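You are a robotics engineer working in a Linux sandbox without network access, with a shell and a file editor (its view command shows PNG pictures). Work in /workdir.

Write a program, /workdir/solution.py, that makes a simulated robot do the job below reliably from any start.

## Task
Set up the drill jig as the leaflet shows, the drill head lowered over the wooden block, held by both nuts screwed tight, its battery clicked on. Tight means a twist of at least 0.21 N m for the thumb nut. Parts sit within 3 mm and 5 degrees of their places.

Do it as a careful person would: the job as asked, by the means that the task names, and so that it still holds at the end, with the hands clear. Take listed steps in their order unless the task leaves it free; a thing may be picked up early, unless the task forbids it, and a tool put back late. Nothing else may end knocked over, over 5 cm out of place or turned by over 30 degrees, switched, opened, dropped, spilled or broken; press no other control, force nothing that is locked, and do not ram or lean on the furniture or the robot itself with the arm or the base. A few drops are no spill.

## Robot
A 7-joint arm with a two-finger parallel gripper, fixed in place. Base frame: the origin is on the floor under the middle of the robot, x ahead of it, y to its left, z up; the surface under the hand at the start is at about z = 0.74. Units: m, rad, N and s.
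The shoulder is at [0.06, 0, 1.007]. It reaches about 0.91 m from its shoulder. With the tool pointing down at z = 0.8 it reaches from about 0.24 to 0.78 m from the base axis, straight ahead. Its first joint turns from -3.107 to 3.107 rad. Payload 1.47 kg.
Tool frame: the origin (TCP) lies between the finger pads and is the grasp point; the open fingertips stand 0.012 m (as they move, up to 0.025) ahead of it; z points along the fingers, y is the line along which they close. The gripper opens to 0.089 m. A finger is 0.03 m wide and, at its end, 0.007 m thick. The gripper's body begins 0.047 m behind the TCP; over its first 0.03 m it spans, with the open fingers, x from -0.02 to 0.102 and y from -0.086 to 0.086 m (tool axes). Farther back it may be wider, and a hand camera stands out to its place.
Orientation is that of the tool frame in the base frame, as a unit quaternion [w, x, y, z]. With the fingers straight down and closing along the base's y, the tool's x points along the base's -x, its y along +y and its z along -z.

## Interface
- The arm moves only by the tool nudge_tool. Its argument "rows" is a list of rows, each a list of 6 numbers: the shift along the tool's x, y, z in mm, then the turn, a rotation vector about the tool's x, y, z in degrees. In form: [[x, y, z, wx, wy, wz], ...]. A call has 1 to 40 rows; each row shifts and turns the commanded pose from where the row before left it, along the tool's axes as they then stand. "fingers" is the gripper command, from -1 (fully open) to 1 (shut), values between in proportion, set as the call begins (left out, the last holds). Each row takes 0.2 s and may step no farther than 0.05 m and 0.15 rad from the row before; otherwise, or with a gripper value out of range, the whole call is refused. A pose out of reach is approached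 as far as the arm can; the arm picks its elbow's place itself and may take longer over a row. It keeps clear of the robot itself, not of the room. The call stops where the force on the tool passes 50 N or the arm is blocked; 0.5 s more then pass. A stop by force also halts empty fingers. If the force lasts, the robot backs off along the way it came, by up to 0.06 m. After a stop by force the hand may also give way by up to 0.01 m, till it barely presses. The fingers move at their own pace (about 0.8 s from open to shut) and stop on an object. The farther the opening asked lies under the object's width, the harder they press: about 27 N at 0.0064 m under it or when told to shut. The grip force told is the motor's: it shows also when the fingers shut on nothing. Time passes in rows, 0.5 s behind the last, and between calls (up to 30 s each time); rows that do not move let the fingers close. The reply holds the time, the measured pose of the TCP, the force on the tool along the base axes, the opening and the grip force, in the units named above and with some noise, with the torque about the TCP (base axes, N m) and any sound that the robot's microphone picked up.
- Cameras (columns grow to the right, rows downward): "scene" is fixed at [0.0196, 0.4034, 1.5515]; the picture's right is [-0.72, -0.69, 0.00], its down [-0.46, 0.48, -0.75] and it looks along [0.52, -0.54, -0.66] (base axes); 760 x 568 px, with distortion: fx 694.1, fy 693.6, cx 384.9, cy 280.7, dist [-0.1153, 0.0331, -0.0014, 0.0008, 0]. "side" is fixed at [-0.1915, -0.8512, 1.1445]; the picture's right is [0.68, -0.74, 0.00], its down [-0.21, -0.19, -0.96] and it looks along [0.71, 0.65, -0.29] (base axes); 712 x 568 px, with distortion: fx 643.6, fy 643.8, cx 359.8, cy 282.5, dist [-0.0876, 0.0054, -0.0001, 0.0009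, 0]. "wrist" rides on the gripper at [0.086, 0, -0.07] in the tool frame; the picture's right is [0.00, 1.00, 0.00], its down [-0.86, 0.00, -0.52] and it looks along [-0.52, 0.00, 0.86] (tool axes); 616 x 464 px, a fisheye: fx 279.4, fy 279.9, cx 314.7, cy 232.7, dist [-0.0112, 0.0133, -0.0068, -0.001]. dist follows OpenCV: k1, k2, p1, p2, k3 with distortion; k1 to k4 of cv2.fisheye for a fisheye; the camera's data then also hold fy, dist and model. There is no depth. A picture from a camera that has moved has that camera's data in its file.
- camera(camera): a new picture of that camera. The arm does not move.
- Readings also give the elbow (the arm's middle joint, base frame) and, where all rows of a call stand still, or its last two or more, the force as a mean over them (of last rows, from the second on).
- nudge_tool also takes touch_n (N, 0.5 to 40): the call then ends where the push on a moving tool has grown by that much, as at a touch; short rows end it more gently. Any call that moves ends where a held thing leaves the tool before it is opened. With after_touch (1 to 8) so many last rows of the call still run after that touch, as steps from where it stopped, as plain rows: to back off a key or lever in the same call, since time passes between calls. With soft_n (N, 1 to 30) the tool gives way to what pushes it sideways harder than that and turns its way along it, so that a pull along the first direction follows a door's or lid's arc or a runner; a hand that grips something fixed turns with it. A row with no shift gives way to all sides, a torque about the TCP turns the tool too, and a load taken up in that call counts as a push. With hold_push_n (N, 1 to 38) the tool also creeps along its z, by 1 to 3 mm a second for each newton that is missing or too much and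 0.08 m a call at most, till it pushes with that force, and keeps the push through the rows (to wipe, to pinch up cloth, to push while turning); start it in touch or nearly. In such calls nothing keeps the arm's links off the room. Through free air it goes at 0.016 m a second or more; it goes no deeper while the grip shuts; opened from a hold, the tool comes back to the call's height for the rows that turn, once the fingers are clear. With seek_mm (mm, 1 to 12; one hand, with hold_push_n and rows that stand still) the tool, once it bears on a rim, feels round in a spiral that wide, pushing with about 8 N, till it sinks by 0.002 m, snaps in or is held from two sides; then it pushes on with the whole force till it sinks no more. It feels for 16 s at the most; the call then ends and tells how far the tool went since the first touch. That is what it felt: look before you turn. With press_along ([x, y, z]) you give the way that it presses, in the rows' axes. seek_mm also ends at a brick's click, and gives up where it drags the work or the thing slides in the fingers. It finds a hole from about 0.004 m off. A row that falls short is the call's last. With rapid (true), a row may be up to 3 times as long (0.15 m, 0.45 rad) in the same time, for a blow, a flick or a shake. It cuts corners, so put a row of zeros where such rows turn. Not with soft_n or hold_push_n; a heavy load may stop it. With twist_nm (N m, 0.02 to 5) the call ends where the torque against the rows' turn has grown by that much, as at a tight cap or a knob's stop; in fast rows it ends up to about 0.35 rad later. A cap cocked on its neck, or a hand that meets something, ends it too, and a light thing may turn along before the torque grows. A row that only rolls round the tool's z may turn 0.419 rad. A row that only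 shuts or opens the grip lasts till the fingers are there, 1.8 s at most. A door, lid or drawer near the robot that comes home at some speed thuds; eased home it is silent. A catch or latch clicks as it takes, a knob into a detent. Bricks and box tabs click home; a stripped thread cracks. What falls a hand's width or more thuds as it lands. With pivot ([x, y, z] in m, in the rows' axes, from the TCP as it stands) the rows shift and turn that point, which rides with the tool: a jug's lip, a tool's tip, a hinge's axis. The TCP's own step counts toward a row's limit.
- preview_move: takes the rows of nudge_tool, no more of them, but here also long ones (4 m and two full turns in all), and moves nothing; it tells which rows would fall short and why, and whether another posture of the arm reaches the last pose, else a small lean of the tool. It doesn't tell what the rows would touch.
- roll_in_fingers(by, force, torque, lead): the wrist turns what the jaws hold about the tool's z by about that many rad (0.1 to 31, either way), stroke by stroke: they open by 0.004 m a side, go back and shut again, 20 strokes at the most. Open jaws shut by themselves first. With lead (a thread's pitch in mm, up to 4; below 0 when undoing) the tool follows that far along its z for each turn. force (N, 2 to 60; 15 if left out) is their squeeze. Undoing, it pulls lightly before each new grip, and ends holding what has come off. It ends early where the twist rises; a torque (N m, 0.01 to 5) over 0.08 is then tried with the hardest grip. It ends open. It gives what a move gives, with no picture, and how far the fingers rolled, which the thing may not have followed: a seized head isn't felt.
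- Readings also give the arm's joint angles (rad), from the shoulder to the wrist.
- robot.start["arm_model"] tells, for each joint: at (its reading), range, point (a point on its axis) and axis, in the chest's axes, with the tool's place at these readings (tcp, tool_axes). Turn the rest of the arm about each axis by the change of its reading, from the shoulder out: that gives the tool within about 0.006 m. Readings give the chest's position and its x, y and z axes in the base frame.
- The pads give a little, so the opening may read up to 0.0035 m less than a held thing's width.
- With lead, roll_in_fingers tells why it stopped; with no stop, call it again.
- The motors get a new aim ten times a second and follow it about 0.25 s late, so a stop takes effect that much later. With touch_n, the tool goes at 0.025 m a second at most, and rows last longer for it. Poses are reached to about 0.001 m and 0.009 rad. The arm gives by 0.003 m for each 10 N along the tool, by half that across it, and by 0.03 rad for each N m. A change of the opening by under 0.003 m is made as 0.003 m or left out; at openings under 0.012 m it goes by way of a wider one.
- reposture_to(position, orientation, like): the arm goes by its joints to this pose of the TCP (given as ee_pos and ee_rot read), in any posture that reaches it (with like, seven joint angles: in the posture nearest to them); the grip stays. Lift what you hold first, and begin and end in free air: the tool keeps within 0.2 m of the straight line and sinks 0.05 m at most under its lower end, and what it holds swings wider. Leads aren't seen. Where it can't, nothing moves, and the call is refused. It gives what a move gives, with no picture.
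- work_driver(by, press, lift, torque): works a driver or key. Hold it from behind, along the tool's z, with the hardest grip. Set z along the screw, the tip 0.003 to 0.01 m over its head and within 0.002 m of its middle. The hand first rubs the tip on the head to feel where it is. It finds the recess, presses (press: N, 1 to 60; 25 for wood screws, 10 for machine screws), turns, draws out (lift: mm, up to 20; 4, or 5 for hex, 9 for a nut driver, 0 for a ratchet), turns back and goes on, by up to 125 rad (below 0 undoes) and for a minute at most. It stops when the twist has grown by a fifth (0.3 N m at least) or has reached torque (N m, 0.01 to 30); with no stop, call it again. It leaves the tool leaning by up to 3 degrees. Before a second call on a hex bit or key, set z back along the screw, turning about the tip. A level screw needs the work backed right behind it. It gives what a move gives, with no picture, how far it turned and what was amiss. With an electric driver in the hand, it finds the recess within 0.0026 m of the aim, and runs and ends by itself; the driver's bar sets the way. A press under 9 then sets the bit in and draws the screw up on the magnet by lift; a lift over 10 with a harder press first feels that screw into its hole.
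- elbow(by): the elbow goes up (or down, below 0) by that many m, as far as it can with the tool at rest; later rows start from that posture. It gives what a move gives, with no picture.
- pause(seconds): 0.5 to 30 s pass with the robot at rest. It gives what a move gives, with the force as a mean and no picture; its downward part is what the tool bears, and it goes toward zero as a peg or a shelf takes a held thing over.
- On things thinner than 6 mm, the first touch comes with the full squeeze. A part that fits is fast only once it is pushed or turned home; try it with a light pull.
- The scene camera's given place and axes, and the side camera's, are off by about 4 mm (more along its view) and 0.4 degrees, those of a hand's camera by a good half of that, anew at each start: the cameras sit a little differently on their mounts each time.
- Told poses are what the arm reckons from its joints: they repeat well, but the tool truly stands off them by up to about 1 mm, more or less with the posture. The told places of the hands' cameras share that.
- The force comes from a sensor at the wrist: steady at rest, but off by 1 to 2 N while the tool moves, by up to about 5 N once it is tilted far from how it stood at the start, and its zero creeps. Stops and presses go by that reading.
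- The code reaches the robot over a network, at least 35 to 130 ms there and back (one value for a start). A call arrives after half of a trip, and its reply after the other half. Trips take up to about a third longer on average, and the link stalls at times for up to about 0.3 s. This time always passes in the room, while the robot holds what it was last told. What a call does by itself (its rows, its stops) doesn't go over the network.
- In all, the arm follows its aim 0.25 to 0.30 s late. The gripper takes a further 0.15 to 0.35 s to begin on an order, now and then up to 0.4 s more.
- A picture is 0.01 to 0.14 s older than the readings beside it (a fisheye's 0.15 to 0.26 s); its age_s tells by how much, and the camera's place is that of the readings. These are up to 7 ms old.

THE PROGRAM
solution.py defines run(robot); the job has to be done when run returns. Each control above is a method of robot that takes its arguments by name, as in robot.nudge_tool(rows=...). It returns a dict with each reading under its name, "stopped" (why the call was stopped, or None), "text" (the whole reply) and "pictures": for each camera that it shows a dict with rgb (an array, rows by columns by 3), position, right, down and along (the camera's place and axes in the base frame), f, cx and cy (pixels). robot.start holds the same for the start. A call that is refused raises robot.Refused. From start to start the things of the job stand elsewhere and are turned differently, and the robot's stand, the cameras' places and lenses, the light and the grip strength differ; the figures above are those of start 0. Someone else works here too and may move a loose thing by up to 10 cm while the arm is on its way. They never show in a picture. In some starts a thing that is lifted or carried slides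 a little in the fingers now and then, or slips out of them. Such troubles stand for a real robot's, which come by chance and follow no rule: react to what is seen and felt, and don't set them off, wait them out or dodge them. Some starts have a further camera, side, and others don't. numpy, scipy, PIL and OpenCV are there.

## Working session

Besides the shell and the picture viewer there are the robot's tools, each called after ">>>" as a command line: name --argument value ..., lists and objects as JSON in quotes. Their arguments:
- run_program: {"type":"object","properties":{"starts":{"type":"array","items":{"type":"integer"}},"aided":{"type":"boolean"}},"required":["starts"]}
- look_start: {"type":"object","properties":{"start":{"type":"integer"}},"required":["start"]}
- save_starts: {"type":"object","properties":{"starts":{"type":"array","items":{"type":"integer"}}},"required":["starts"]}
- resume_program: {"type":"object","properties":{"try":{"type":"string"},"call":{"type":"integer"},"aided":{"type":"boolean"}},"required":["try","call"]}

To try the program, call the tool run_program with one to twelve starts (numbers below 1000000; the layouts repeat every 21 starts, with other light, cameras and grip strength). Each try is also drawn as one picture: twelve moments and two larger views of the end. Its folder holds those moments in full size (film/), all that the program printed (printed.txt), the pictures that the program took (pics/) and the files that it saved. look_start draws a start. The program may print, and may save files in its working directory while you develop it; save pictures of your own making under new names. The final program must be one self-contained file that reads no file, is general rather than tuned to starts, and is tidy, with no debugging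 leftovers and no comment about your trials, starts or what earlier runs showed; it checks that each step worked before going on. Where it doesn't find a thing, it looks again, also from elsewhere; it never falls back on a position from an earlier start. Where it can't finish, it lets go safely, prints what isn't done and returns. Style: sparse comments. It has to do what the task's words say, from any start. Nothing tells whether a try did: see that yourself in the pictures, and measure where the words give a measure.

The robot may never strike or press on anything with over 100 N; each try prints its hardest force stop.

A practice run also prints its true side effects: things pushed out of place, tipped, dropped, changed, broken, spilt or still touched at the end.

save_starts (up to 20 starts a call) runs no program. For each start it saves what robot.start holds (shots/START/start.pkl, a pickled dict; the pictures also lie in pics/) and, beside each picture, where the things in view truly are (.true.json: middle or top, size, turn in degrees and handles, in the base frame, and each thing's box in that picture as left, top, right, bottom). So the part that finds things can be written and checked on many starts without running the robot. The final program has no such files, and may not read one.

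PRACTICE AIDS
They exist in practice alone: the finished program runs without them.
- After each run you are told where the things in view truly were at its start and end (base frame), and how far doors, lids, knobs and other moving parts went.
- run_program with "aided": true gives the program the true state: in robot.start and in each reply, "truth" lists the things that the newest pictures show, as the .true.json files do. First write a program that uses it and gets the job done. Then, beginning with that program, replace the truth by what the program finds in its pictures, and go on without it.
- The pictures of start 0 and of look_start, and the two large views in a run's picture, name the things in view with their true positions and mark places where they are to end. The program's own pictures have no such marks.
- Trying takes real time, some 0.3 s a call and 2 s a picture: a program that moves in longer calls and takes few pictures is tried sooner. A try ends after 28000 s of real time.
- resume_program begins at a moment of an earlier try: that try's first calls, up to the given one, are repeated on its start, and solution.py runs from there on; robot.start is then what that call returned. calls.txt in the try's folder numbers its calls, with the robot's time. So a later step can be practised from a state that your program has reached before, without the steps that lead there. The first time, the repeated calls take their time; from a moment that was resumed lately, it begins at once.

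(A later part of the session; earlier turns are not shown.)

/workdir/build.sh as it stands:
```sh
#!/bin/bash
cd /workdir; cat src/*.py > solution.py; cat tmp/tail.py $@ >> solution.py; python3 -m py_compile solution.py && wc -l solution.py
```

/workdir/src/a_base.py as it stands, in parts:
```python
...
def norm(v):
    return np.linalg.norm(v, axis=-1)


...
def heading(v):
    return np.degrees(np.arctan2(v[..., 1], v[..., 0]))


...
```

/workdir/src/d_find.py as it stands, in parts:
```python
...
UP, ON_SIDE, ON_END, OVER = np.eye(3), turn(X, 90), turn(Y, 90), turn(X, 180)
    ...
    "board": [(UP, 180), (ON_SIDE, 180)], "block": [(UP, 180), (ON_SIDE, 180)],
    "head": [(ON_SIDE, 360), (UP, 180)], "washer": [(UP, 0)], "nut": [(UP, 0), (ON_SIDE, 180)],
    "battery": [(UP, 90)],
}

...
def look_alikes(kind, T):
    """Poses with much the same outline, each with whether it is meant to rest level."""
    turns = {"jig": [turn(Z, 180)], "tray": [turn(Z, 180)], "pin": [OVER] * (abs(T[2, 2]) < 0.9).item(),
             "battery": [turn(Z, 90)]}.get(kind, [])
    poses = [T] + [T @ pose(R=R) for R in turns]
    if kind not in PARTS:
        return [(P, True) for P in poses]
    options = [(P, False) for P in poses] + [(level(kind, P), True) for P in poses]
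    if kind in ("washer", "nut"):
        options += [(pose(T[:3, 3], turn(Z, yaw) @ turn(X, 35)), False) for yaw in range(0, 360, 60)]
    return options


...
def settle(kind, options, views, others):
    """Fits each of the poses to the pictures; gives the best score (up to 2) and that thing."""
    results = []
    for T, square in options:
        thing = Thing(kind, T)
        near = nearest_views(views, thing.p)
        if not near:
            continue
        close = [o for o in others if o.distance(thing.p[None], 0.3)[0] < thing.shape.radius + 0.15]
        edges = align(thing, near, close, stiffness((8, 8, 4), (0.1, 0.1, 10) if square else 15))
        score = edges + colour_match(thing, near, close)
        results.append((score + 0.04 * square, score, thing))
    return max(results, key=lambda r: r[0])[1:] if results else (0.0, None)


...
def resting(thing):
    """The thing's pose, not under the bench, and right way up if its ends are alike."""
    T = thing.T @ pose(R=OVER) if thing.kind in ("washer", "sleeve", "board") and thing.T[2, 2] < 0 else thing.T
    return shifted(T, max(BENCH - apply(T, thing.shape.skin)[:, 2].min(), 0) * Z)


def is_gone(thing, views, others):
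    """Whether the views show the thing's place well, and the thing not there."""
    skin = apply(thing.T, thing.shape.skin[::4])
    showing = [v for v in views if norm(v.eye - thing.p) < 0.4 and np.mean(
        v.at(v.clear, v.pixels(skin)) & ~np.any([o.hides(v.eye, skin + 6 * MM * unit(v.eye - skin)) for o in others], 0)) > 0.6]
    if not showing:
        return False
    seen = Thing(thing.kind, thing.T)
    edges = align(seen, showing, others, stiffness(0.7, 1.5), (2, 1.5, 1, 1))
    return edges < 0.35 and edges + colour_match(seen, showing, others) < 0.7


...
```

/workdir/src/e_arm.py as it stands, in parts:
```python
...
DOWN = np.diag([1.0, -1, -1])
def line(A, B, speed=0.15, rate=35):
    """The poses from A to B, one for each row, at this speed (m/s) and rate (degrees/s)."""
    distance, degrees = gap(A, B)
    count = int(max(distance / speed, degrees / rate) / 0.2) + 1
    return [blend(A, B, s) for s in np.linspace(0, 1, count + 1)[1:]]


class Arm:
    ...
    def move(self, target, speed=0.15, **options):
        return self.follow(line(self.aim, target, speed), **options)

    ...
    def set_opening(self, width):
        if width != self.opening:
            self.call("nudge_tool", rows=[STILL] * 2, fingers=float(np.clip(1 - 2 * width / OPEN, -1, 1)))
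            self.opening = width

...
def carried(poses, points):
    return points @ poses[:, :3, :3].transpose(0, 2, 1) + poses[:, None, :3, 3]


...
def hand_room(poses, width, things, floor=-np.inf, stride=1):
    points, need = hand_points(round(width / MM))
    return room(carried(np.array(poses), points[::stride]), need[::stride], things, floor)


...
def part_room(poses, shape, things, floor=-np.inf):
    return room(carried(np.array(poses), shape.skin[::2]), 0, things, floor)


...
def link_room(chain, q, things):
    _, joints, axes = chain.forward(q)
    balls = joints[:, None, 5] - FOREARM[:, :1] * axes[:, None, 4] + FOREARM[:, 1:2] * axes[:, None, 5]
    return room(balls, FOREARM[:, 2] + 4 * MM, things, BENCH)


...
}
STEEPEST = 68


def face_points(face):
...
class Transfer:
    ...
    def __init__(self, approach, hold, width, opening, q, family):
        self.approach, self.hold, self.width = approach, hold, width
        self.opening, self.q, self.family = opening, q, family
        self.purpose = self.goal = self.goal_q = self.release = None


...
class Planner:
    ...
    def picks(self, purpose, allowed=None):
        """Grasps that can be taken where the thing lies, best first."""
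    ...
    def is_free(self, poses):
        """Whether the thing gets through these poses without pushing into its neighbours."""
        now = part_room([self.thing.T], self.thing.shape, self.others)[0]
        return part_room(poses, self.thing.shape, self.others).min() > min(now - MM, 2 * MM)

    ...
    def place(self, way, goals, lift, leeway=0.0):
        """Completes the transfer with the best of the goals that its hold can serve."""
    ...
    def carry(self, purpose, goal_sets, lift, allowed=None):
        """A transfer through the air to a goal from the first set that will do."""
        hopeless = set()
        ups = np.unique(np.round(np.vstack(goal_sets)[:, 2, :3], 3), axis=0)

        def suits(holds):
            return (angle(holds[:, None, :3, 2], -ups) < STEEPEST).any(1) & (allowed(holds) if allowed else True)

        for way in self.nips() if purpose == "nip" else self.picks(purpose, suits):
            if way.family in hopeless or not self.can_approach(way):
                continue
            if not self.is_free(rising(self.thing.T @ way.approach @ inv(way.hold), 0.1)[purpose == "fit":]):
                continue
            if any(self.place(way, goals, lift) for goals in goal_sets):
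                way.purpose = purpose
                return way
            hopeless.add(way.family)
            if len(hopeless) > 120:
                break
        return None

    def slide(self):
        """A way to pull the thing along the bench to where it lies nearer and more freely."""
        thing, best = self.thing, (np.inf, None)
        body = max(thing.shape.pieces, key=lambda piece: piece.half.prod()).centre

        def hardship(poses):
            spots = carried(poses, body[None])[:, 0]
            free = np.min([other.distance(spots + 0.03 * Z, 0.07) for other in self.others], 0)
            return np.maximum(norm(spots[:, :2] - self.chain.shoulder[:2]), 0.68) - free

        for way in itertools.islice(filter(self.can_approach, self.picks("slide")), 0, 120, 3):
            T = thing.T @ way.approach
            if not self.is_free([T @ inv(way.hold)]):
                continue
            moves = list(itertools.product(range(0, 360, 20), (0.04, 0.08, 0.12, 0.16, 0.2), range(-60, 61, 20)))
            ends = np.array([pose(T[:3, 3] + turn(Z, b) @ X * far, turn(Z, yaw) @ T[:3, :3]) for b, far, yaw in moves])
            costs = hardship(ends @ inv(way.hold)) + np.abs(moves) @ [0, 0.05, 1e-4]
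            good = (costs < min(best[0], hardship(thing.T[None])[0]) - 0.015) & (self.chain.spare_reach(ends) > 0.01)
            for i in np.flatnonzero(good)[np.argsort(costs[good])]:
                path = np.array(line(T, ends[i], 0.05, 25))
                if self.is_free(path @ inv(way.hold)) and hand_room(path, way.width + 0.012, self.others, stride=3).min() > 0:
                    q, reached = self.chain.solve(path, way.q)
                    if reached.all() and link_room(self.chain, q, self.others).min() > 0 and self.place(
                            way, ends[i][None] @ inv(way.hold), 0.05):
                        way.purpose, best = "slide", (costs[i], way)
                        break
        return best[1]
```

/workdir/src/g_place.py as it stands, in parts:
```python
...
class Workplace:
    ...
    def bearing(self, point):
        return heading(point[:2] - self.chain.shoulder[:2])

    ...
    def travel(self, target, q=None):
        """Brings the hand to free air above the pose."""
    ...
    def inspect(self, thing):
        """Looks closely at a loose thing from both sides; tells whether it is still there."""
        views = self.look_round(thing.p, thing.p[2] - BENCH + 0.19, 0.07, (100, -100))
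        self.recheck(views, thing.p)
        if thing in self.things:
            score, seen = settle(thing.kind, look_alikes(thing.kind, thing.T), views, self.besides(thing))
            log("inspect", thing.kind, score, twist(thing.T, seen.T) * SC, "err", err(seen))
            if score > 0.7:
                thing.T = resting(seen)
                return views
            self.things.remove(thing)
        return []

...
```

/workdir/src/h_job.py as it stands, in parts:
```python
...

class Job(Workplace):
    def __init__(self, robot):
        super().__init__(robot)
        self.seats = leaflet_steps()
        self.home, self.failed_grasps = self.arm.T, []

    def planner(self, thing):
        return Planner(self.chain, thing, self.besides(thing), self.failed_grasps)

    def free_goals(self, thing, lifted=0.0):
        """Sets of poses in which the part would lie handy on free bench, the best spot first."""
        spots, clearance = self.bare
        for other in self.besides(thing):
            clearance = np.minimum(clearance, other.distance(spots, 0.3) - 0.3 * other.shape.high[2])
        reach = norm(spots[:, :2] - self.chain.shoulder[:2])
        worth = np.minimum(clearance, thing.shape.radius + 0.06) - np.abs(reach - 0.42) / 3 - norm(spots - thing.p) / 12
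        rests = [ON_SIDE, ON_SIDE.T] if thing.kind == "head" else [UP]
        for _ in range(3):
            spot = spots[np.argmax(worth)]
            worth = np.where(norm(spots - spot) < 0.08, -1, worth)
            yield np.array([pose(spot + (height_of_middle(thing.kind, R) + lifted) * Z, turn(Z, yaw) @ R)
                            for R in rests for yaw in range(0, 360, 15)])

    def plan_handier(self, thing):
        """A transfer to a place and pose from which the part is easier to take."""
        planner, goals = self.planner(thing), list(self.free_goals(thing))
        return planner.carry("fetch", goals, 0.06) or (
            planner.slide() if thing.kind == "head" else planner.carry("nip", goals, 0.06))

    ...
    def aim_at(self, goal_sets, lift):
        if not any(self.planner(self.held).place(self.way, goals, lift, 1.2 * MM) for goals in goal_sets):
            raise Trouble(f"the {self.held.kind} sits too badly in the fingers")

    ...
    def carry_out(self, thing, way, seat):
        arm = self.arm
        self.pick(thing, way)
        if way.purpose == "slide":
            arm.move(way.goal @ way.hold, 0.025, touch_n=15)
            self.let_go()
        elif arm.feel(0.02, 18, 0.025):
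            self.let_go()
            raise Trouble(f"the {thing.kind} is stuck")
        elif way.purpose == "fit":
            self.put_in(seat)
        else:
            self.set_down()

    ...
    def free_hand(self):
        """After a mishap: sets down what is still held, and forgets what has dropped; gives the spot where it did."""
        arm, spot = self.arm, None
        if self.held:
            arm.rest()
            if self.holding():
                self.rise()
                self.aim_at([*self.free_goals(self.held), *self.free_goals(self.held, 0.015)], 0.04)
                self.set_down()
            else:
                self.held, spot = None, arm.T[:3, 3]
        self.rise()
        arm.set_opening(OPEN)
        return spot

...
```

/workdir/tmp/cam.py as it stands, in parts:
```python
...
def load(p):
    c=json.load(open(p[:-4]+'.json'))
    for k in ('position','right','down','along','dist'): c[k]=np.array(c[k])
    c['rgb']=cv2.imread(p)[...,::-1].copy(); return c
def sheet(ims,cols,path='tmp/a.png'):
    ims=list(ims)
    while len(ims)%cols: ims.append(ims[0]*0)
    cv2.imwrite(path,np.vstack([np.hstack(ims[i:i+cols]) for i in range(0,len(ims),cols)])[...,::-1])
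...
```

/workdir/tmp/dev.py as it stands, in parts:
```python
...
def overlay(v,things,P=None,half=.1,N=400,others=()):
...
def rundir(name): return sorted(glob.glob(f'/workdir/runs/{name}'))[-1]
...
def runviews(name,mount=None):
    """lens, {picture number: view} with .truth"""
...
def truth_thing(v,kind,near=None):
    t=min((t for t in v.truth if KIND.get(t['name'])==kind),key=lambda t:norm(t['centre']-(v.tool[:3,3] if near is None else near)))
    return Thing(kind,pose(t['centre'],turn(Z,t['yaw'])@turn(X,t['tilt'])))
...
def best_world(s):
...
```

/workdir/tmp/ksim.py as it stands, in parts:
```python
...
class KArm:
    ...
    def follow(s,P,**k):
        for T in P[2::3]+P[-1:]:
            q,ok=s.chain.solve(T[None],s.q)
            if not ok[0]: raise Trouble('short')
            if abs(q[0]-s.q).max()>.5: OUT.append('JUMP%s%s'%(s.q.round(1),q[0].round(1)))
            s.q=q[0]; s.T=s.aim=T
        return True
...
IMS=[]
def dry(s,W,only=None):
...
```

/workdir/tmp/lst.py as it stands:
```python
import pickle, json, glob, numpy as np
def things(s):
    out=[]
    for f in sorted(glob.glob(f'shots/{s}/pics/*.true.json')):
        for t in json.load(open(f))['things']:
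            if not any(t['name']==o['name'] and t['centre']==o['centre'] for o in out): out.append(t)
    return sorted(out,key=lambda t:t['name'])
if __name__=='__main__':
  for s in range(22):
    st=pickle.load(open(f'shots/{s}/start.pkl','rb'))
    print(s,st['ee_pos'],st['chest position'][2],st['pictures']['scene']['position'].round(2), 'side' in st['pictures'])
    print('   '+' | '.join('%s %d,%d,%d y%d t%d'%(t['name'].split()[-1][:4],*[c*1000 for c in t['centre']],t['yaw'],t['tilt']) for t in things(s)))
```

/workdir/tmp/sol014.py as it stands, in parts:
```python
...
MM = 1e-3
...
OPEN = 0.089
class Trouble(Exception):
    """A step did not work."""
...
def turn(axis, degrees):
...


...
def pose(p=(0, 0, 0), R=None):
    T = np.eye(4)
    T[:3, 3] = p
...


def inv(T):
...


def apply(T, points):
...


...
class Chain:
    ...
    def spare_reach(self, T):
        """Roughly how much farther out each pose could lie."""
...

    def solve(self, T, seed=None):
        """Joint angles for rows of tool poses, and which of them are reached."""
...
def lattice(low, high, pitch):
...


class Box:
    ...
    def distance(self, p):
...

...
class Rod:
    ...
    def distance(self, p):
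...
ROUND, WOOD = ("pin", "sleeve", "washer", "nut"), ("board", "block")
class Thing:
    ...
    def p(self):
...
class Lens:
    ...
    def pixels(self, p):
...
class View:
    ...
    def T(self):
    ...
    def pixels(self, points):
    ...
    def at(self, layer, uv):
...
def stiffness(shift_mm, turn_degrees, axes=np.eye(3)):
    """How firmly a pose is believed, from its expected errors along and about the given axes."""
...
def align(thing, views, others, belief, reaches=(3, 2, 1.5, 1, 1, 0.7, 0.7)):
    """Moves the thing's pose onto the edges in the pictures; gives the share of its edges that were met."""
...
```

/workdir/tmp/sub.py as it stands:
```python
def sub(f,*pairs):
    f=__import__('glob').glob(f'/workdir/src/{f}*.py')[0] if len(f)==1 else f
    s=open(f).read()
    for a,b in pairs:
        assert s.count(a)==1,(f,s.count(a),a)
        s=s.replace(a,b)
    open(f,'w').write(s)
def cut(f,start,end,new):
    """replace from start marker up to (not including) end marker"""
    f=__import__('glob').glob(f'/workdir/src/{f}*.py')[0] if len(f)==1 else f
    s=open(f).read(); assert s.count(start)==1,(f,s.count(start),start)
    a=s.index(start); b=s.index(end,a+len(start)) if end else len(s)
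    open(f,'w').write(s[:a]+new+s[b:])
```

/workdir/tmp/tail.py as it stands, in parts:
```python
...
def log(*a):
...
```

View /workdir/tmp/o.png

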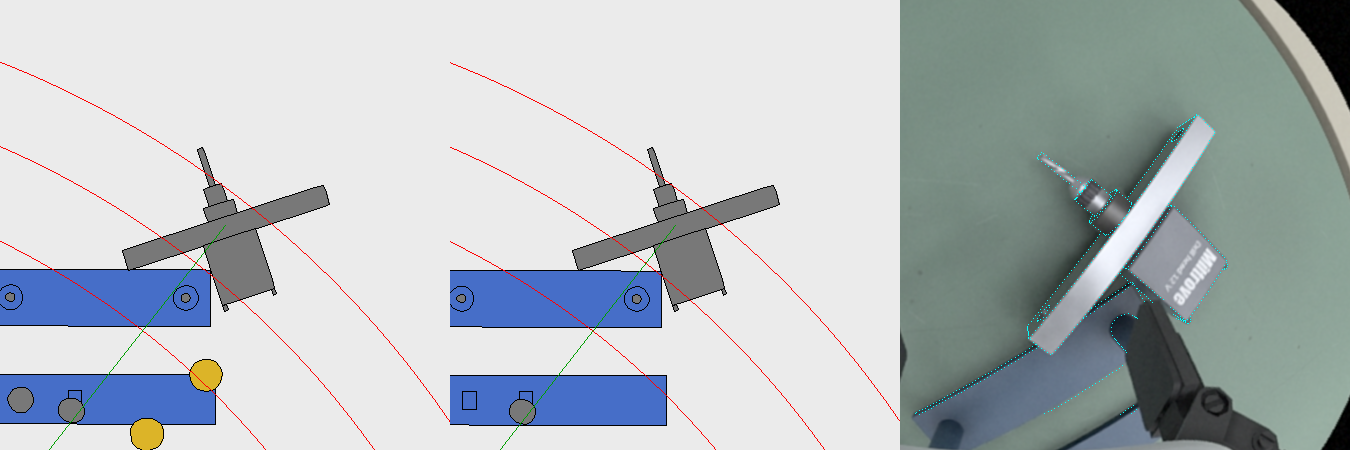

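```bash
cd /workdir && export OMP_NUM_THREADS=1 OPENBLAS_NUM_THREADS=1 && cat > tmp/hd.py <<'E'
from dev import *
for s in range(21):
    W=best_world(s); h=[w for w in W if w.kind=='head'][0]; b=[w for w in W if w.kind=='battery'][0]
    print(s,'jig',(W[0].p*1e3).round()[:2],'head-stand',((h.p-W[1].p)*1e3).round(),'z axis',round(float(heading(h.T[:3,2]))),'tilt',h.tilt,'r %.3f'%norm(h.p[:2]-[.06,0]),'| batt',((b.p-W[0].p)*1e3).round(),b.tilt)
E
python3 tmp/hd.py; sed -n 60,157p src/a_base.py
```

```text
0 jig [ 535. -200.] head-stand [31. -1. 31.] z axis 121 tilt 90 r 0.739 | batt [130. -97.   1.] 0
1 jig [ 535. -300.] head-stand [ 0. -0. 87.] z axis 0 tilt 0 r 0.781 | batt [ 195. -259.    1.] 0
2 jig [ 585. -200.] head-stand [ 0. -0. 87.] z axis 0 tilt 0 r 0.753 | batt [-219. -272.    1.] 0
3 jig [ 585. -150.] head-stand [ -5. -28.  31.] z axis -22 tilt 90 r 0.736 | batt [ 205. -155.    1.] 0
4 jig [ 535. -100.] head-stand [ 68. -96.  23.] z axis -131 tilt 90 r 0.765 | batt [-114. -118.    1.] 0
5 jig [ 535. -300.] head-stand [ 73. 184.  25.] z axis 89 tilt 90 r 0.725 | batt [-121. -346.    1.] 0
6 jig [ 535. -100.] head-stand [123.  32.  23.] z axis 67 tilt 90 r 0.746 | batt [ -28. -481.    1.] 0
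7 jig [ 535. -200.] head-stand [77. 29. 23.] z axis 107 tilt 90 r 0.758 | batt [-134. -158.    1.] 0
8 jig [ 535. -150.] head-stand [ 0. -0. 87.] z axis 0 tilt 0 r 0.683 | batt [ 169. -267.    1.] 0
9 jig [ 635. -200.] head-stand [70.  6. 20.] z axis -179 tilt 76 r 0.849 | batt [  40. -399.    1.] 0
10 jig [585. -50.] head-stand [ 97. 220.  24.] z axis 27 tilt 90 r 0.702 | batt [ 131. -467.    1.] 0
11 jig [ 535. -100.] head-stand [90. 71. 23.] z axis -78 tilt 90 r 0.700 | batt [-122. -193.    1.] 0
12 jig [ 585. -150.] head-stand [-56.  -5.  31.] z axis 69 tilt 90 r 0.681 | batt [  24. -411.    1.] 0
13 jig [ 535. -300.] head-stand [ 0. -0. 87.] z axis 0 tilt 0 r 0.781 | batt [ -84. -380.    1.] 0
14 jig [ 535. -200.] head-stand [124.  40.  23.] z axis -116 tilt 90 r 0.792 | batt [ -88. -420.    1.] 0
15 jig [ 585. -150.] head-stand [  64. -114.   23.] z axis -162 tilt 90 r 0.843 | batt [ 190. -113.    1.] 0
16 jig [ 535. -200.] head-stand [ 0. -0. 87.] z axis 0 tilt 0 r 0.714 | batt [-204. -103.    1.] 0
17 jig [ 535. -200.] head-stand [155. -13.  23.] z axis -22 tilt 90 r 0.846 | batt [  13. -137.    1.] 0
18 jig [ 585. -250.] head-stand [ 0.  0. 87.] z axis 0 tilt 0 r 0.784 | batt [ 181. -248.    1.] 0
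19 jig [ 535. -200.] head-stand [ 0. -0. 87.] z axis 0 tilt 0 r 0.714 | batt [-101. -138.    1.] 0
20 jig [ 635. -150.] head-stand [-84. -52.  31.] z axis 171 tilt 81 r 0.727 | batt [-165. -101.    1.] 0
        T[:3, :3] = R
    return T


def inv(T):
    return np.linalg.inv(T)


def apply(T, points):
    return np.asarray(points, float) @ T[:3, :3].T + T[:3, 3]


def shifted(T, by):
    T = T.copy()
    T[..., :3, 3] += by
    return T


def heading(v):
    return np.degrees(np.arctan2(v[..., 1], v[..., 0]))


def blend(A, B, s):
    w = rotvec(B[:3, :3] @ A[:3, :3].T)
    return pose(A[:3, 3] + s * (B[:3, 3] - A[:3, 3]), spin(w * s) @ A[:3, :3])


def gap(A, B):
    """Distance (m) and turn (degrees) between two poses."""
    return norm(A[:3, 3] - B[:3, 3]), np.degrees(norm(rotvec(A[:3, :3].T @ B[:3, :3])))


# ---------------------------------------------------------------- kinematics

class Chain:
    def __init__(self, start):
        m = start["arm_model"]
        chest = pose(start["chest position"], np.array(start["chest axes"]).T)
        self.at = np.array(m["at"])
        self.low, self.high = np.array(m["range"]).T
        self.points = apply(chest, m["point"])
        self.axes = unit(np.array(m["axis"]) @ chest[:3, :3].T)
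        self.tool = chest @ pose(m["tcp"], Rotation.from_matrix(np.array(m["tool_axes"]).T).as_matrix())
        self.shoulder = self.points[0]

    def forward(self, q):
        """Tool poses, joint points and joint axes for rows of joint angles."""
        n = len(q)
        R, t = np.tile(np.eye(3), (n, 1, 1)), np.zeros((n, 3))
        points, axes = [], []
        for p, a, by in zip(self.points, self.axes, (q - self.at).T):
            points.append(R @ p + t)
            axes.append(R @ a)
            K = np.cross(np.eye(3), a)
            R = R @ (np.eye(3) + np.sin(by)[:, None, None] * K + (1 - np.cos(by))[:, None, None] * (K @ K))
            t = points[-1] - R @ p
        T = np.tile(np.eye(4), (n, 1, 1))
        T[:, :3, :3], T[:, :3, 3] = R, t
        return T @ self.tool, np.stack(points, 1), np.stack(axes, 1)

    def upright_seed(self, T, swivel=0.0, roll=0.0):
        """An elbow-up posture that faces each pose."""
        bearing = np.radians(heading(T[:, :3, 3] - 0.25 * T[:, :3, 2] - self.shoulder))
        q = np.tile([0.0, 0.3, 0.0, 1.5, roll, 1.5, 0.0], (len(T), 1))
        q[:, 0], q[:, 2] = bearing - swivel / 2, swivel
        R = self.forward(q)[0][:, :3, :3]
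        half = unit(R[:, :, 2] + T[:, :3, 2])
        x = T[:, :3, 0] - 2 * half * np.sum(half * T[:, :3, 0], 1, keepdims=True)
        q[:, 6] = np.arctan2(np.sum(x * R[:, :, 1], 1), np.sum(x * R[:, :, 0], 1))
        return q

    def spare_reach(self, T):
        """Roughly how much farther out each pose could lie."""
        wrist = apply(inv(self.tool), self.points[5])
        to = (self.shoulder - T[:, :3, 3])[:, None] @ T[:, :3, :3]
        arm = norm(self.points[3] - self.shoulder) + norm(self.points[5] - self.points[3])
        return arm - np.hypot(norm(to[:, 0, :2]) - norm(wrist[:2]), to[:, 0, 2] - wrist[2])

    def solve(self, T, seed=None):
        """Joint angles for rows of tool poses, and which of them are reached."""
        low, high = self.low + 0.1, self.high - 0.1
        q = np.clip(self.upright_seed(T) if seed is None else np.broadcast_to(seed, (len(T), 7)), low, high)
        for _ in range(45):
            F, points, axes = self.forward(q)
            miss = np.hstack([T[:, :3, 3] - F[:, :3, 3],
                              0.2 * rotvec(T[:, :3, :3] @ F[:, :3, :3].transpose(0, 2, 1))])
            if norm(miss).max() < 1e-4:
                break
            full = np.concatenate([np.cross(axes, F[:, None, :3, 3] - points), 0.2 * axes], 2)
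            damping = (1e-5 + 0.02 * norm(miss))[:, None, None] * np.eye(6)
            free = np.tile([1, 1, 0.2, 1, 1, 1, 1], (len(q), 1))
            for _ in range(2):
                J = full * free[..., None]
                step = (J @ np.linalg.solve(J.transpose(0, 2, 1) @ J + damping, miss[..., None]))[..., 0] * free
                stuck = (q <= low) & (step < 0) | (q >= high) & (step > 0)
                free = np.where(stuck.any(1, keepdims=True), ~stuck, free)
            q = np.clip(q + step / np.maximum(1, np.abs(step).max(1, keepdims=True) / 0.4), low, high)
        return q, (norm(miss) < 5e-4) & (np.abs(q[:, 2]) < 1.3)
```

```bash
cd /workdir && export OMP_NUM_THREADS=1 OPENBLAS_NUM_THREADS=1 && cat > tmp/e1.py <<'E'
from sub import *
cut('e',"    def slide(self):",None,'''    def can_slide(self, way, path):
        poses = np.array(path[::-2][::-1])
        if not self.is_free(poses @ inv(way.hold)) or hand_room(poses, way.width + 0.012, self.others, stride=3).min() < 0:
            return False
        q, reached = self.chain.solve(poses, way.q)
        return reached.all() and link_room(self.chain, q, self.others).min() > 0

    def slide(self):
        """A way to pull the thing along the bench, if need be round a corner, to where it lies nearer and more freely."""
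        thing, best = self.thing, (np.inf, None)
        body = max(thing.shape.pieces, key=lambda piece: piece.half.prod()).centre
        moves = np.array(list(itertools.product(range(0, 360, 20), (0.04, 0.08, 0.12, 0.16, 0.2), range(-60, 61, 20))))

        def hardship(poses):
            spots = carried(poses, body[None])[:, 0]
            free = np.min([other.distance(spots + 0.03 * Z, 0.07) for other in self.others], 0)
            return np.maximum(norm(spots[:, :2] - self.chain.shoulder[:2]), 0.68) - free

        def moved(T, bearing, far, yaw):
            return pose(T[:3, 3] + turn(Z, bearing) @ X * far, turn(Z, yaw) @ T[:3, :3])

        for way in itertools.islice(filter(self.can_approach, self.picks("slide")), 0, 120, 3):
            T = thing.T @ way.approach
            ends = np.array([moved(T, *move) for move in moves])
            costs = hardship(ends @ inv(way.hold)) + np.abs(moves) @ [0, 0.05, 1e-4]
            good = (costs < min(best[0], hardship(thing.T[None])[0]) - 0.015) & (self.chain.spare_reach(ends) > 0.01)
            if not good.any() or not self.is_free([T @ inv(way.hold)]):
                continue
            corners = [T] + [moved(T, *move) for move in itertools.product(range(0, 360, 45), (0.03, 0.06), (0, -25, 25))]
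            corners = [C for C in corners if self.can_slide(way, line(T, C, *SLIDING))]
            ranked = np.flatnonzero(good)[np.argsort(costs[good])]
            for i, C in itertools.product(itertools.islice((i for i in ranked if self.can_slide(way, [ends[i]])), 30), corners):
                path = line(T, C, *SLIDING) + line(C, ends[i], *SLIDING)
                if self.can_slide(way, path) and self.place(way, ends[i][None] @ inv(way.hold), 0.05):
                    way.purpose, way.path, best = "slide", path, (costs[i], way)
                    break
        return best[1]
''')
sub('e',("STEEPEST = 68\n","STEEPEST = 68\nSLIDING = (0.025, 12)\n"),("self.purpose = self.goal = self.goal_q = self.release = None","self.purpose = self.path = self.goal = self.goal_q = self.release = None"))
sub('h',("arm.move(way.goal @ way.hold, 0.025, touch_n=15)","arm.follow(way.path, touch_n=15)"))
E
python3 tmp/e1.py; cat > tmp/mc.py <<'E'
from ksim import *
import ksim
def sample(n):
    rng=np.random.default_rng(n); s=n%21; W=best_world(s); h=[w for w in W if w.kind=='head'][0]
    O=[w for w in W if w is not h and w.kind not in ('pin','board','block','sleeve')]
    while True:
        p=W[1].p+np.append(rng.uniform(-.2,.2,2),0); r=norm(p[:2]-[.06,0])
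        if not .74<r<.855 or p[1]<-.68 or p[0]>.8: continue
        R=turn(Z,rng.uniform(0,360))@ON_SIDE
        for z in (.763,.771):
            h.T=pose([*p[:2],z],R)
            if z>.77 and min(o.distance(apply(h.T,[[0,-.024,.025]]))[0] for o in W[1:3])>0: continue
            if part_room([h.T],h.shape,O)[0]>-.0003 and min(h.distance(apply(o.T,o.shape.skin)).min() for o in O)>-.0003: return s,W,r
if __name__=='__main__':
    ns=[n for a in sys.argv[1:] for n in (range(*map(int,a.split(':'))) if ':' in a else [int(a)])]
    for n in ns:
        s,W,r=sample(n); print(n,'r%.3f'%r,end=' '); dry(s,W,'head')
E
cat > tmp/h15b.py <<'E'
from ksim import *
S=pickle.load(open(rundir('016_start36')+'/snaps.pkl','rb'))
W=[Thing(k,T) for k,T,f in S[0][2]]
[w for w in W if w.kind=='head'][0].T=[T for k,T,f in S[2][2] if k=='head'][0]
dry(15,W,'head'); cam.sheet(IMS,4,'/workdir/tmp/o.png')
E
(time python3 tmp/h15b.py; timeout 400 python3 tmp/mc.py 20:40 > tmp/m2.txt) & timeout 550 python3 tmp/mc.py 0:20 > tmp/m1.txt; wait; cat tmp/m1.txt tmp/m2.txt | sed -E 's/JUMP\[[^]]*\]\[[^]]*\]/J/g; s/ \[[-0-9. ]*\]\]/]/g'
```

```text
15 [sp23 l30 [-0.5  1.1 -0.   0.9 -0.3  0.8  0.9]] heaS:23/90/0 hea:38/53/0 (38s)
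0 r0.816 0 [sp24 l30] heaS:38/90/7 J [sp31 l30] heaF:0/90/0 hea:45/45/0 (24s)
1 r0.763 1 [sp36 l4] heaF:30/120/0 hea:45/45/0
2 r0.791 2 [sp6 l30] heaF:26/112/14 hea:45/45/0
3 r0.811 3 [sp11 l12] heaF:45/135/0 hea:45/45/0 J
4 r0.807 4 [sp23 l30] heaS:8/90/0 hea:30/60/0
5 r0.799 5 hea:53/38/0
6 r0.853 6 [sp22 l30] heaS:38/127/0 [sp16 l30] heaF:24/112/7 hea:45/45/0 J (46s)
7 r0.816 7 [sp6 l30] heaF:40/127/14 hea:45/45/0
8 r0.757 8 [sp36 l30] heaF:30/120/0 hea:45/45/0 J
9 r0.822 9 [sp10 l30] heaF:45/135/0 hea:45/45/0
10 r0.754 10 hea:45/45/0 J J J
11 r0.803 11 [sp18 l30] heaF:38/127/0 hea:45/45/0 J
12 r0.775 12 [sp5 l30] heaF:38/127/7 hea:45/45/0 J
13 r0.809 13 hea:30/60/0
14 r0.852 14 hea:38/53/0
15 r0.831 15 [sp39 l30] heaS:23/90/0 hea:30/60/0 (45s)
16 r0.820 16 hea:45/45/0
17 r0.838 17 [sp26 l30] heaS:30/120/0 [sp23 l30] heaF:0/90/0 hea:45/45/0 (40s)
18 r0.845 18 [sp30 l30] heaS:38/90/0 hea:45/45/0
19 r0.781 19 [sp6 l30] heaF:20/105/14 hea:45/45/0
20 r0.842 20 [sp26 l30] heaS:30/120/0 [sp11 l30] heaF:30/120/0 hea:45/45/0 J (92s)
21 r0.780 0 hea:30/60/0
22 r0.808 1 [sp9 l30] heaF:45/135/7 hea:45/45/0
23 r0.786 2 [sp13 l13] heaF:30/120/0 hea:45/45/0
24 r0.747 3 hea:38/53/0
25 r0.772 4 [sp15 l30] heaF:20/105/14 hea:45/45/0 J
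26 r0.854 5 [sp40 l28] heaS:23/90/0 hea:30/60/0
27 r0.762 6 [sp38 l30] heaF:30/120/0 hea:45/45/0 J
28 r0.854 7 hea:53/38/0
29 r0.779 8 [sp12 l30] heaF:38/127/0 hea:45/45/0 J
30 r0.801 9 [sp17 l28] heaF:33/120/14 hea:53/38/0
31 r0.751 10 hea:45/45/0 J J
32 r0.790 11 hea:53/38/0
33 r0.784 12 [sp9 l30] heaF:30/120/0 hea:45/45/0 J
34 r0.806 13 hea:53/38/0
35 r0.775 14 [sp14 l30] heaF:30/120/0 hea:45/45/0
36 r0.783 15 [sp14 l30] heaF:15/75/7 hea:45/45/0 J
37 r0.743 16 [sp27 l30] heaF:23/112/0 hea:45/45/0
38 r0.811 17 [sp7 l30] heaF:38/127/0 hea:45/45/0
39 r0.775 18 [sp27 l30] heaF:30/120/0 hea:45/45/0
real	0m39.336s
user	0m38.734s
sys	0m0.204s
```

```bash
cd /workdir && export OMP_NUM_THREADS=1 OPENBLAS_NUM_THREADS=1 && cat > tmp/tl.py <<'E'
from dev import *
D={}
for s in range(21):
    for t in true_things(s): D.setdefault(t['name'],[]).append(t['tilt'])
for k in D: print(k,sorted(x for x in D[k] if x))
ims=[]
for name in ('016_start24','016_start26','016_start35','016_start41'):
    lens,V=runviews(name)
    for l in open(rundir(name)+'/log.txt'):
        m=re.match(r'\d+/(\d+)/\S+ inspect block',l)
        if m:
            v=V[int(m[1])]; ims.append(overlay(v,[],truth_thing(v,'block').p,.07,260)); break
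cam.sheet(ims,4,'tmp/o.png')
E
python3 tmp/tl.py
```

```text
battery pack []
depth sleeve []
small drill head [76, 81, 90, 90, 90, 90, 90, 90, 90, 90, 90, 90, 90, 90]
stop pin [76]
thick washer [2, 21, 25, 34, 34, 36, 36, 36, 38, 38, 39]
thumb nut [10, 42]
waste board []
wooden block []
```

View /workdir/tmp/o.png

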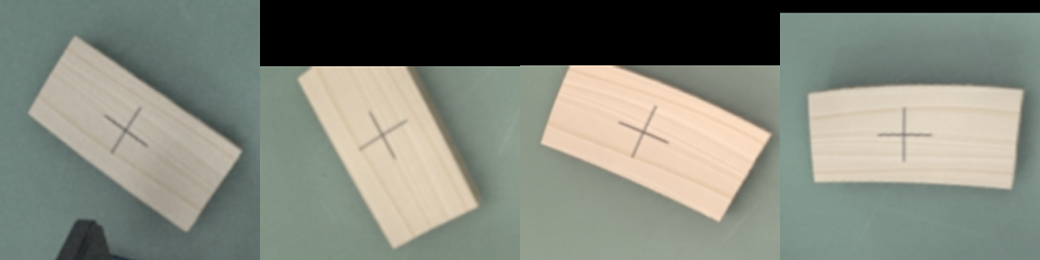

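```bash
cd /workdir && export OMP_NUM_THREADS=1 OPENBLAS_NUM_THREADS=1 && cat > tmp/tl.py <<'E'
from dev import *
ims=[]
for name in ('016_start24','016_start26','016_start35','016_start41','016_start30','016_start31','016_start33','016_start39'):
    lens,V=runviews(name)
    for l in open(rundir(name)+'/log.txt'):
        m=re.match(r'\d+/(\d+)/\S+ inspect block',l)
        if m:
            v=V[int(m[1])]; b=truth_thing(v,'block'); vs=[v,V[int(m[1])-1]]; align(b,vs,[],stiffness(2,2))
            g=np.stack(np.meshgrid(np.linspace(-.065,.065,260),np.linspace(-.035,.035,140),[.009]),-1)[:,:,0]
            im=cv2.remap(v.image,np.float32(v.pixels(apply(b.T,g))),None,cv2.INTER_CUBIC).clip(0,255).astype('uint8'); im[::4,130]=(255,0,0); ims.append(im)
            out=[]
            for v in vs:
              for x0 in (0,.03):
                arms=lattice((x0-.006,.004,.009),(x0+.006,.012,.009),.0005)[:,:,0]
                br=v.at(v.image[...,1]*v.clear,v.pixels(apply(b.T,np.hstack([arms,arms*[1,-1,1]])))).mean(1)
                out.append(br.min()/np.median(br))
            print(name,np.array(out)); break
cam.sheet(ims,4,'tmp/o.png')
E
python3 tmp/tl.py
```

```text
016_start24 [0.72 0.99 0.74 1.  ]
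016_start26 [0.76 1.   0.76 1.  ]
016_start35 [0.7  1.   0.69 0.99]
016_start41 [0.72 0.99 0.73 0.99]
016_start30 [0.74 0.99 0.77 0.99]
016_start31 [0.72 0.98 0.77 1.  ]
016_start33 [0.74 0.55 0.74 0.  ]
016_start39 [0.73 1.   0.74 1.  ]
```

View /workdir/tmp/o.png

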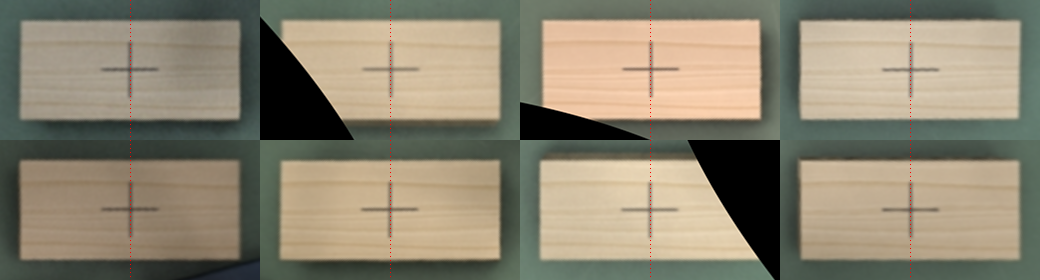

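```bash
cd /workdir && export OMP_NUM_THREADS=1 OPENBLAS_NUM_THREADS=1 && cat > tmp/e1.py <<'E'
from sub import *
sub('d',('''    "head": [(ON_SIDE, 360), (UP, 180)], "washer": [(UP, 0)], "nut": [(UP, 0), (ON_SIDE, 180)],
    "battery": [(UP, 90)],
''','''    "head": [(ON_SIDE, 360), (UP, 180)], "washer": [(UP, 0)], "nut": [(UP, 0), (ON_SIDE, 180)],
    "battery": [(UP, 90)],
'''),
('''    turns = {"jig": [turn(Z, 180)], "tray": [turn(Z, 180)], "pin": [OVER] * (abs(T[2, 2]) < 0.9).item(),
             "battery": [turn(Z, 90)]}.get(kind, [])
    poses = [T] + [T @ pose(R=R) for R in turns]
''','''    turns = {"jig": [turn(Z, 180)], "tray": [turn(Z, 180)], "pin": [OVER] * (abs(T[2, 2]) < 0.9).item(),
             "battery": [turn(Z, 90), OVER, ON_SIDE, ON_SIDE.T, ON_END, ON_END.T]}.get(kind, [])
    poses = [T] + [T @ pose(R=R) for R in turns]
    if kind == "nut":
        poses += [T @ pose(by * MM * Z, OVER) for by in (0, 5.6)]
'''),
("        results.append((score + 0.04 * square, score, thing))","        results.append((score + 0.04 * square + 0.05 * (kind in (\"nut\", \"battery\") and thing.T[2, 2] > 0.5), score, thing))"),
('''def is_gone(''','''def lacks_cross(block, views):
    """Whether the views show the middle of the block's upper face, and no pencil line on it."""
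    strip = lattice(np.array([-6, 4, 9]) * MM, np.array([6, 12, 9]) * MM, 0.5 * MM)[:, :, 0]
    points = apply(block.T, np.hstack([strip, strip * [1, -1, 1]]))
    shades = [v.at(v.image[..., 1] * v.clear, v.pixels(points)) for v in views]
    contrasts = [s.mean(1).min() / np.median(s) for s in shades if s.all()]
    return block.T[2, 2] > 0.7 and min(contrasts, default=0) > 0.92


def is_gone('''))
sub('g',("                thing.T = resting(seen)\n","""                thing.T = resting(seen)
                if thing.kind == "block" and lacks_cross(thing, views):
                    thing.T = thing.T @ pose(R=OVER)
"""))
sub('e',("""            if any(self.place(way, goals, lift) for goals in goal_sets):
""","""            if self.thing.kind in ROUND:
                way.hold = pose(R=turn(Z, 90 - heading(way.hold[:3, 1]))) @ way.hold
            if any(self.place(way, goals, lift) for goals in goal_sets):
"""))
sub('h',("def free_goals(self, thing, lifted=0.0):","def free_goals(self, thing, rests, lifted=0.0):"),
("""        rests = [ON_SIDE, ON_SIDE.T] if thing.kind == "head" else [UP]
""",""),
("""        planner, goals = self.planner(thing), list(self.free_goals(thing))
""","""        planner, goals = self.planner(thing), list(self.free_goals(thing, handy_rests(thing)))
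"""),
("""class Job(Workplace):""",'''def handy_rests(thing):
    """The turns in which to set a part down; one that lies upside down is righted by two quarter turns."""
    if thing.kind == "head":
        return [ON_SIDE, ON_SIDE.T]
    return [ON_END, ON_END.T] if thing.T[2, 2] < -0.5 else [UP]


class Job(Workplace):'''),
("""                self.aim_at([*self.free_goals(self.held), *self.free_goals(self.held, 0.015)], 0.04)
""","""                choices = itertools.product([handy_rests(self.held), [(arm.T @ inv(self.way.hold))[:3, :3]]], (0, 0.015))
                self.aim_at([goals for choice in choices for goals in self.free_goals(self.held, *choice)], 0.04)
"""))
E
python3 tmp/e1.py; cat > tmp/x_drop.py <<'E'

# dev: drops each part once, tilted, on the way to the jig
import os
class DropJob(Job):
    dropped = set()
    def hover(self, seat):
        if id(seat) not in self.dropped and seat.kind in DROP:
            self.dropped.add(id(seat)); arm = self.arm
            rng = np.random.default_rng(int(arm.reply['time_s'] * 1000))
            spot = next(self.free_goals(self.held, [UP]))[0][:3, 3]
            lean = 0 if seat.kind == 'head' else rng.uniform(30, 70)
            self.travel(pose(spot + (0.16 if seat.kind == 'head' else rng.uniform(.12, .2)) * Z, turn(Z, self.bearing(spot) + 90) @ turn(Y, -lean) @ DOWN))
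            log('DROP', seat.kind, lean, arm.T[:3, 3] * 1000)
            arm.set_opening(OPEN); arm.set_opening(0)
            raise Trouble('dropped on purpose')
        super().hover(seat)
    def screw(self, seat):
        if 'screw' in DROP: super().screw(seat)
DROP = 'pin board block sleeve head washer nut battery'
Job = DropJob
E
./build.sh tmp/x_drop.py
```

```text
1852 solution.py
```

>>> run_program --starts '[8,16,19,11]' --aided true

```text
start 8: the program ran to its end; ended at 743 s after 262 calls; force stops 0; side effects: none; picture: runs/017_start8/film.png
truly, at the start (base frame, m): waste board middle [0.69, -0.144, 0.746], turned 150.0 degrees; wooden block middle [0.438, 0.254, 0.749], turned 139.0 degrees; stop pin middle [0.401, -0.035, 0.764], turned 132.0 degrees; depth sleeve middle [0.615, 0.23, 0.797], turned -90.0 degrees; thick washer middle [0.52, -0.335, 0.758], turned -90.0 degrees; stop pin middle [0.515, 0.014, 0.764], turned -80.0 degrees; depth sleeve middle [0.615, 0.17, 0.797], turned -90.0 degrees; thick washer middle [0.524, -0.433, 0.75], turned -91.0 degrees; small drill head middle [0.61, -0.405, 0.827], turned -90.0 degrees; thumb nut middle [0.383, -0.207, 0.748], turned 174.0 degrees; thumb nut middle [0.345, -0.397, 0.748], turned 114.0 degrees; battery pack middle [0.704, -0.417, 0.757], turned 35.0 degrees
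truly, at the end (base frame, m): waste board middle [0.47, 0.1, 0.746], turned -165.0 degrees; wooden block middle [0.438, 0.254, 0.749], turned 139.0 degrees; stop pin middle [0.533, -0.109, 0.763], turned 103.0 degrees; depth sleeve middle [0.615, 0.23, 0.797], turned -90.0 degrees; thick washer middle [0.52, -0.335, 0.758], turned -90.0 degrees; stop pin middle [0.502, -0.116, 0.768], turned 115.0 degrees; depth sleeve middle [0.615, 0.17, 0.797], turned -90.0 degrees; thick washer middle [0.524, -0.433, 0.75], turned -91.0 degrees; small drill head middle [0.61, -0.405, 0.827], turned -90.0 degrees; thumb nut middle [0.35, -0.3, 0.748], turned 159.0 degrees; thumb nut middle [0.345, -0.397, 0.748], turned 114.0 degrees; battery pack middle [0.704, -0.417, 0.757], turned 35.0 degrees
Stopped: there is no way to take hold of the pin.
Not done: pin, board, block, sleeve, sleeve, head, washer, washer, nut, nut, battery.

start 16: the program ran to its end; ended at 1568 s after 967 calls; force stops 0; side effects: dj sleeve1 was dropped, not set down; dj pin1 was dropped, not set down; dj nut1 was dropped, not set down; dj pin0 was dropped, not set down; picture: runs/017_start16/film.png
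truly, at the start (base frame, m): waste board middle [0.72, -0.139, 0.746], turned 81.0 degrees; wooden block middle [0.339, 0.014, 0.749], turned 12.0 degrees; stop pin middle [0.403, -0.079, 0.764], turned -127.0 degrees; depth sleeve middle [0.615, 0.18, 0.797], turned -90.0 degrees; thick washer middle [0.53, -0.389, 0.756], turned -98.0 degrees; stop pin middle [0.747, 0.132, 0.764], turned -62.0 degrees; depth sleeve middle [0.615, 0.12, 0.797], turned -90.0 degrees; thick washer middle [0.519, -0.469, 0.75], turned -78.0 degrees; small drill head middle [0.61, -0.455, 0.827], turned -90.0 degrees; thumb nut middle [0.309, -0.378, 0.748], turned -180.0 degrees; thumb nut middle [0.361, -0.488, 0.748], turned 95.0 degrees; battery pack middle [0.331, -0.303, 0.757], turned -75.0 degrees
truly, at the end (base frame, m): waste board middle [0.535, -0.2, 0.762], turned 90.0 degrees; wooden block middle [0.535, -0.201, 0.777], turned 90.0 degrees; stop pin middle [0.502, -0.165, 0.768], turned 20.0 degrees; depth sleeve middle [0.535, -0.278, 0.805], turned 9.0 degrees; thick washer middle [0.536, -0.122, 0.875], turned 22.0 degrees; stop pin middle [0.502, -0.235, 0.768], turned -28.0 degrees; depth sleeve middle [0.535, -0.123, 0.805], turned -85.0 degrees; thick washer middle [0.534, -0.278, 0.875], turned 67.0 degrees; small drill head middle [0.535, -0.2, 0.862], turned -90.0 degrees; thumb nut middle [0.535, -0.122, 0.893], turned 147.0 degrees; thumb nut middle [0.534, -0.278, 0.886], turned 157.0 degrees; battery pack middle [0.333, -0.302, 0.757], turned -72.0 degrees
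Stopped: dropped on purpose.
Not done: nut, battery.

start 19: the program ran to its end; ended at 1148 s after 734 calls; force stops 0; side effects: none; picture: runs/017_start19/film.png
truly, at the start (base frame, m): waste board middle [0.687, -0.273, 0.746], turned -31.0 degrees; wooden block middle [0.514, 0.243, 0.749], turned -99.0 degrees; stop pin middle [0.66, 0.005, 0.764], turned -78.0 degrees; depth sleeve middle [0.615, 0.18, 0.797], turned -90.0 degrees; thick washer middle [0.52, -0.385, 0.758], turned -90.0 degrees; stop pin middle [0.465, 0.018, 0.764], turned -106.0 degrees; depth sleeve middle [0.615, 0.12, 0.797], turned -90.0 degrees; thick washer middle [0.513, -0.453, 0.75], turned -83.0 degrees; small drill head middle [0.61, -0.455, 0.827], turned -90.0 degrees; thumb nut middle [0.413, -0.506, 0.748], turned 18.0 degrees; thumb nut middle [0.466, -0.561, 0.748], turned -19.0 degrees; battery pack middle [0.434, -0.338, 0.757], turned 28.0 degrees
truly, at the end (base frame, m): waste board middle [0.535, -0.2, 0.762], turned -90.0 degrees; wooden block middle [0.535, -0.2, 0.777], turned 90.0 degrees; stop pin middle [0.502, -0.235, 0.768], turned -132.0 degrees; depth sleeve middle [0.535, -0.278, 0.805], turned -52.0 degrees; thick washer middle [0.535, -0.122, 0.875], turned 97.0 degrees; stop pin middle [0.502, -0.165, 0.768], turned 173.0 degrees; depth sleeve middle [0.535, -0.122, 0.805], turned 159.0 degrees; thick washer middle [0.535, -0.278, 0.875], turned 85.0 degrees; small drill head middle [0.535, -0.2, 0.862], turned -90.0 degrees; thumb nut middle [0.535, -0.122, 0.893], turned 56.0 degrees; thumb nut middle [0.535, -0.278, 0.893], turned 127.0 degrees; battery pack middle [0.535, -0.2, 0.946], turned -90.0 degrees
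The drill jig is set up.

start 11: the program ran to its end; ended at 1689 s after 1161 calls; force stops 0; side effects: dj nut1 on the floor; dj sleeve1 was dropped, not set down; dj head was dropped, not set down; dj sleeve0 was dropped, not set down; picture: runs/017_start11/film.png
truly, at the start (base frame, m): waste board middle [0.662, 0.049, 0.746], turned 29.0 degrees; wooden block middle [0.488, 0.138, 0.749], turned -46.0 degrees; stop pin middle [0.678, -0.043, 0.764], turned -112.0 degrees; depth sleeve middle [0.615, 0.28, 0.797], turned -90.0 degrees; thick washer middle [0.52, -0.285, 0.758], turned -90.0 degrees; stop pin middle [0.668, 0.218, 0.764], turned -33.0 degrees; depth sleeve middle [0.615, 0.22, 0.797], turned -90.0 degrees; thick washer middle [0.517, -0.383, 0.75], turned -66.0 degrees; small drill head middle [0.7, -0.284, 0.763], turned 12.0 degrees; thumb nut middle [0.521, -0.44, 0.756], turned -108.0 degrees; thumb nut middle [0.451, -0.355, 0.748], turned -117.0 degrees; battery pack middle [0.413, -0.293, 0.757], turned 66.0 degrees
truly, at the end (base frame, m): waste board middle [0.535, -0.1, 0.762], turned 90.0 degrees; wooden block middle [0.536, -0.101, 0.777], turned -90.0 degrees; stop pin middle [0.502, -0.065, 0.768], turned -154.0 degrees; depth sleeve middle [0.535, -0.178, 0.805], turned -176.0 degrees; thick washer middle [0.535, -0.023, 0.875], turned 120.0 degrees; stop pin middle [0.502, -0.135, 0.768], turned 130.0 degrees; depth sleeve middle [0.535, -0.023, 0.805], turned -33.0 degrees; thick washer middle [0.535, -0.178, 0.875], turned -7.0 degrees; small drill head middle [0.535, -0.1, 0.862], turned 90.0 degrees; thumb nut middle [0.535, -0.022, 0.893], turned -72.0 degrees; thumb nut middle [-0.681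, -1.067, 0.008], turned -5.0 degrees; battery pack middle [0.413, -0.293, 0.757], turned 66.0 degrees
Stopped: no nut is to be seen.
Not done: nut, battery.
```

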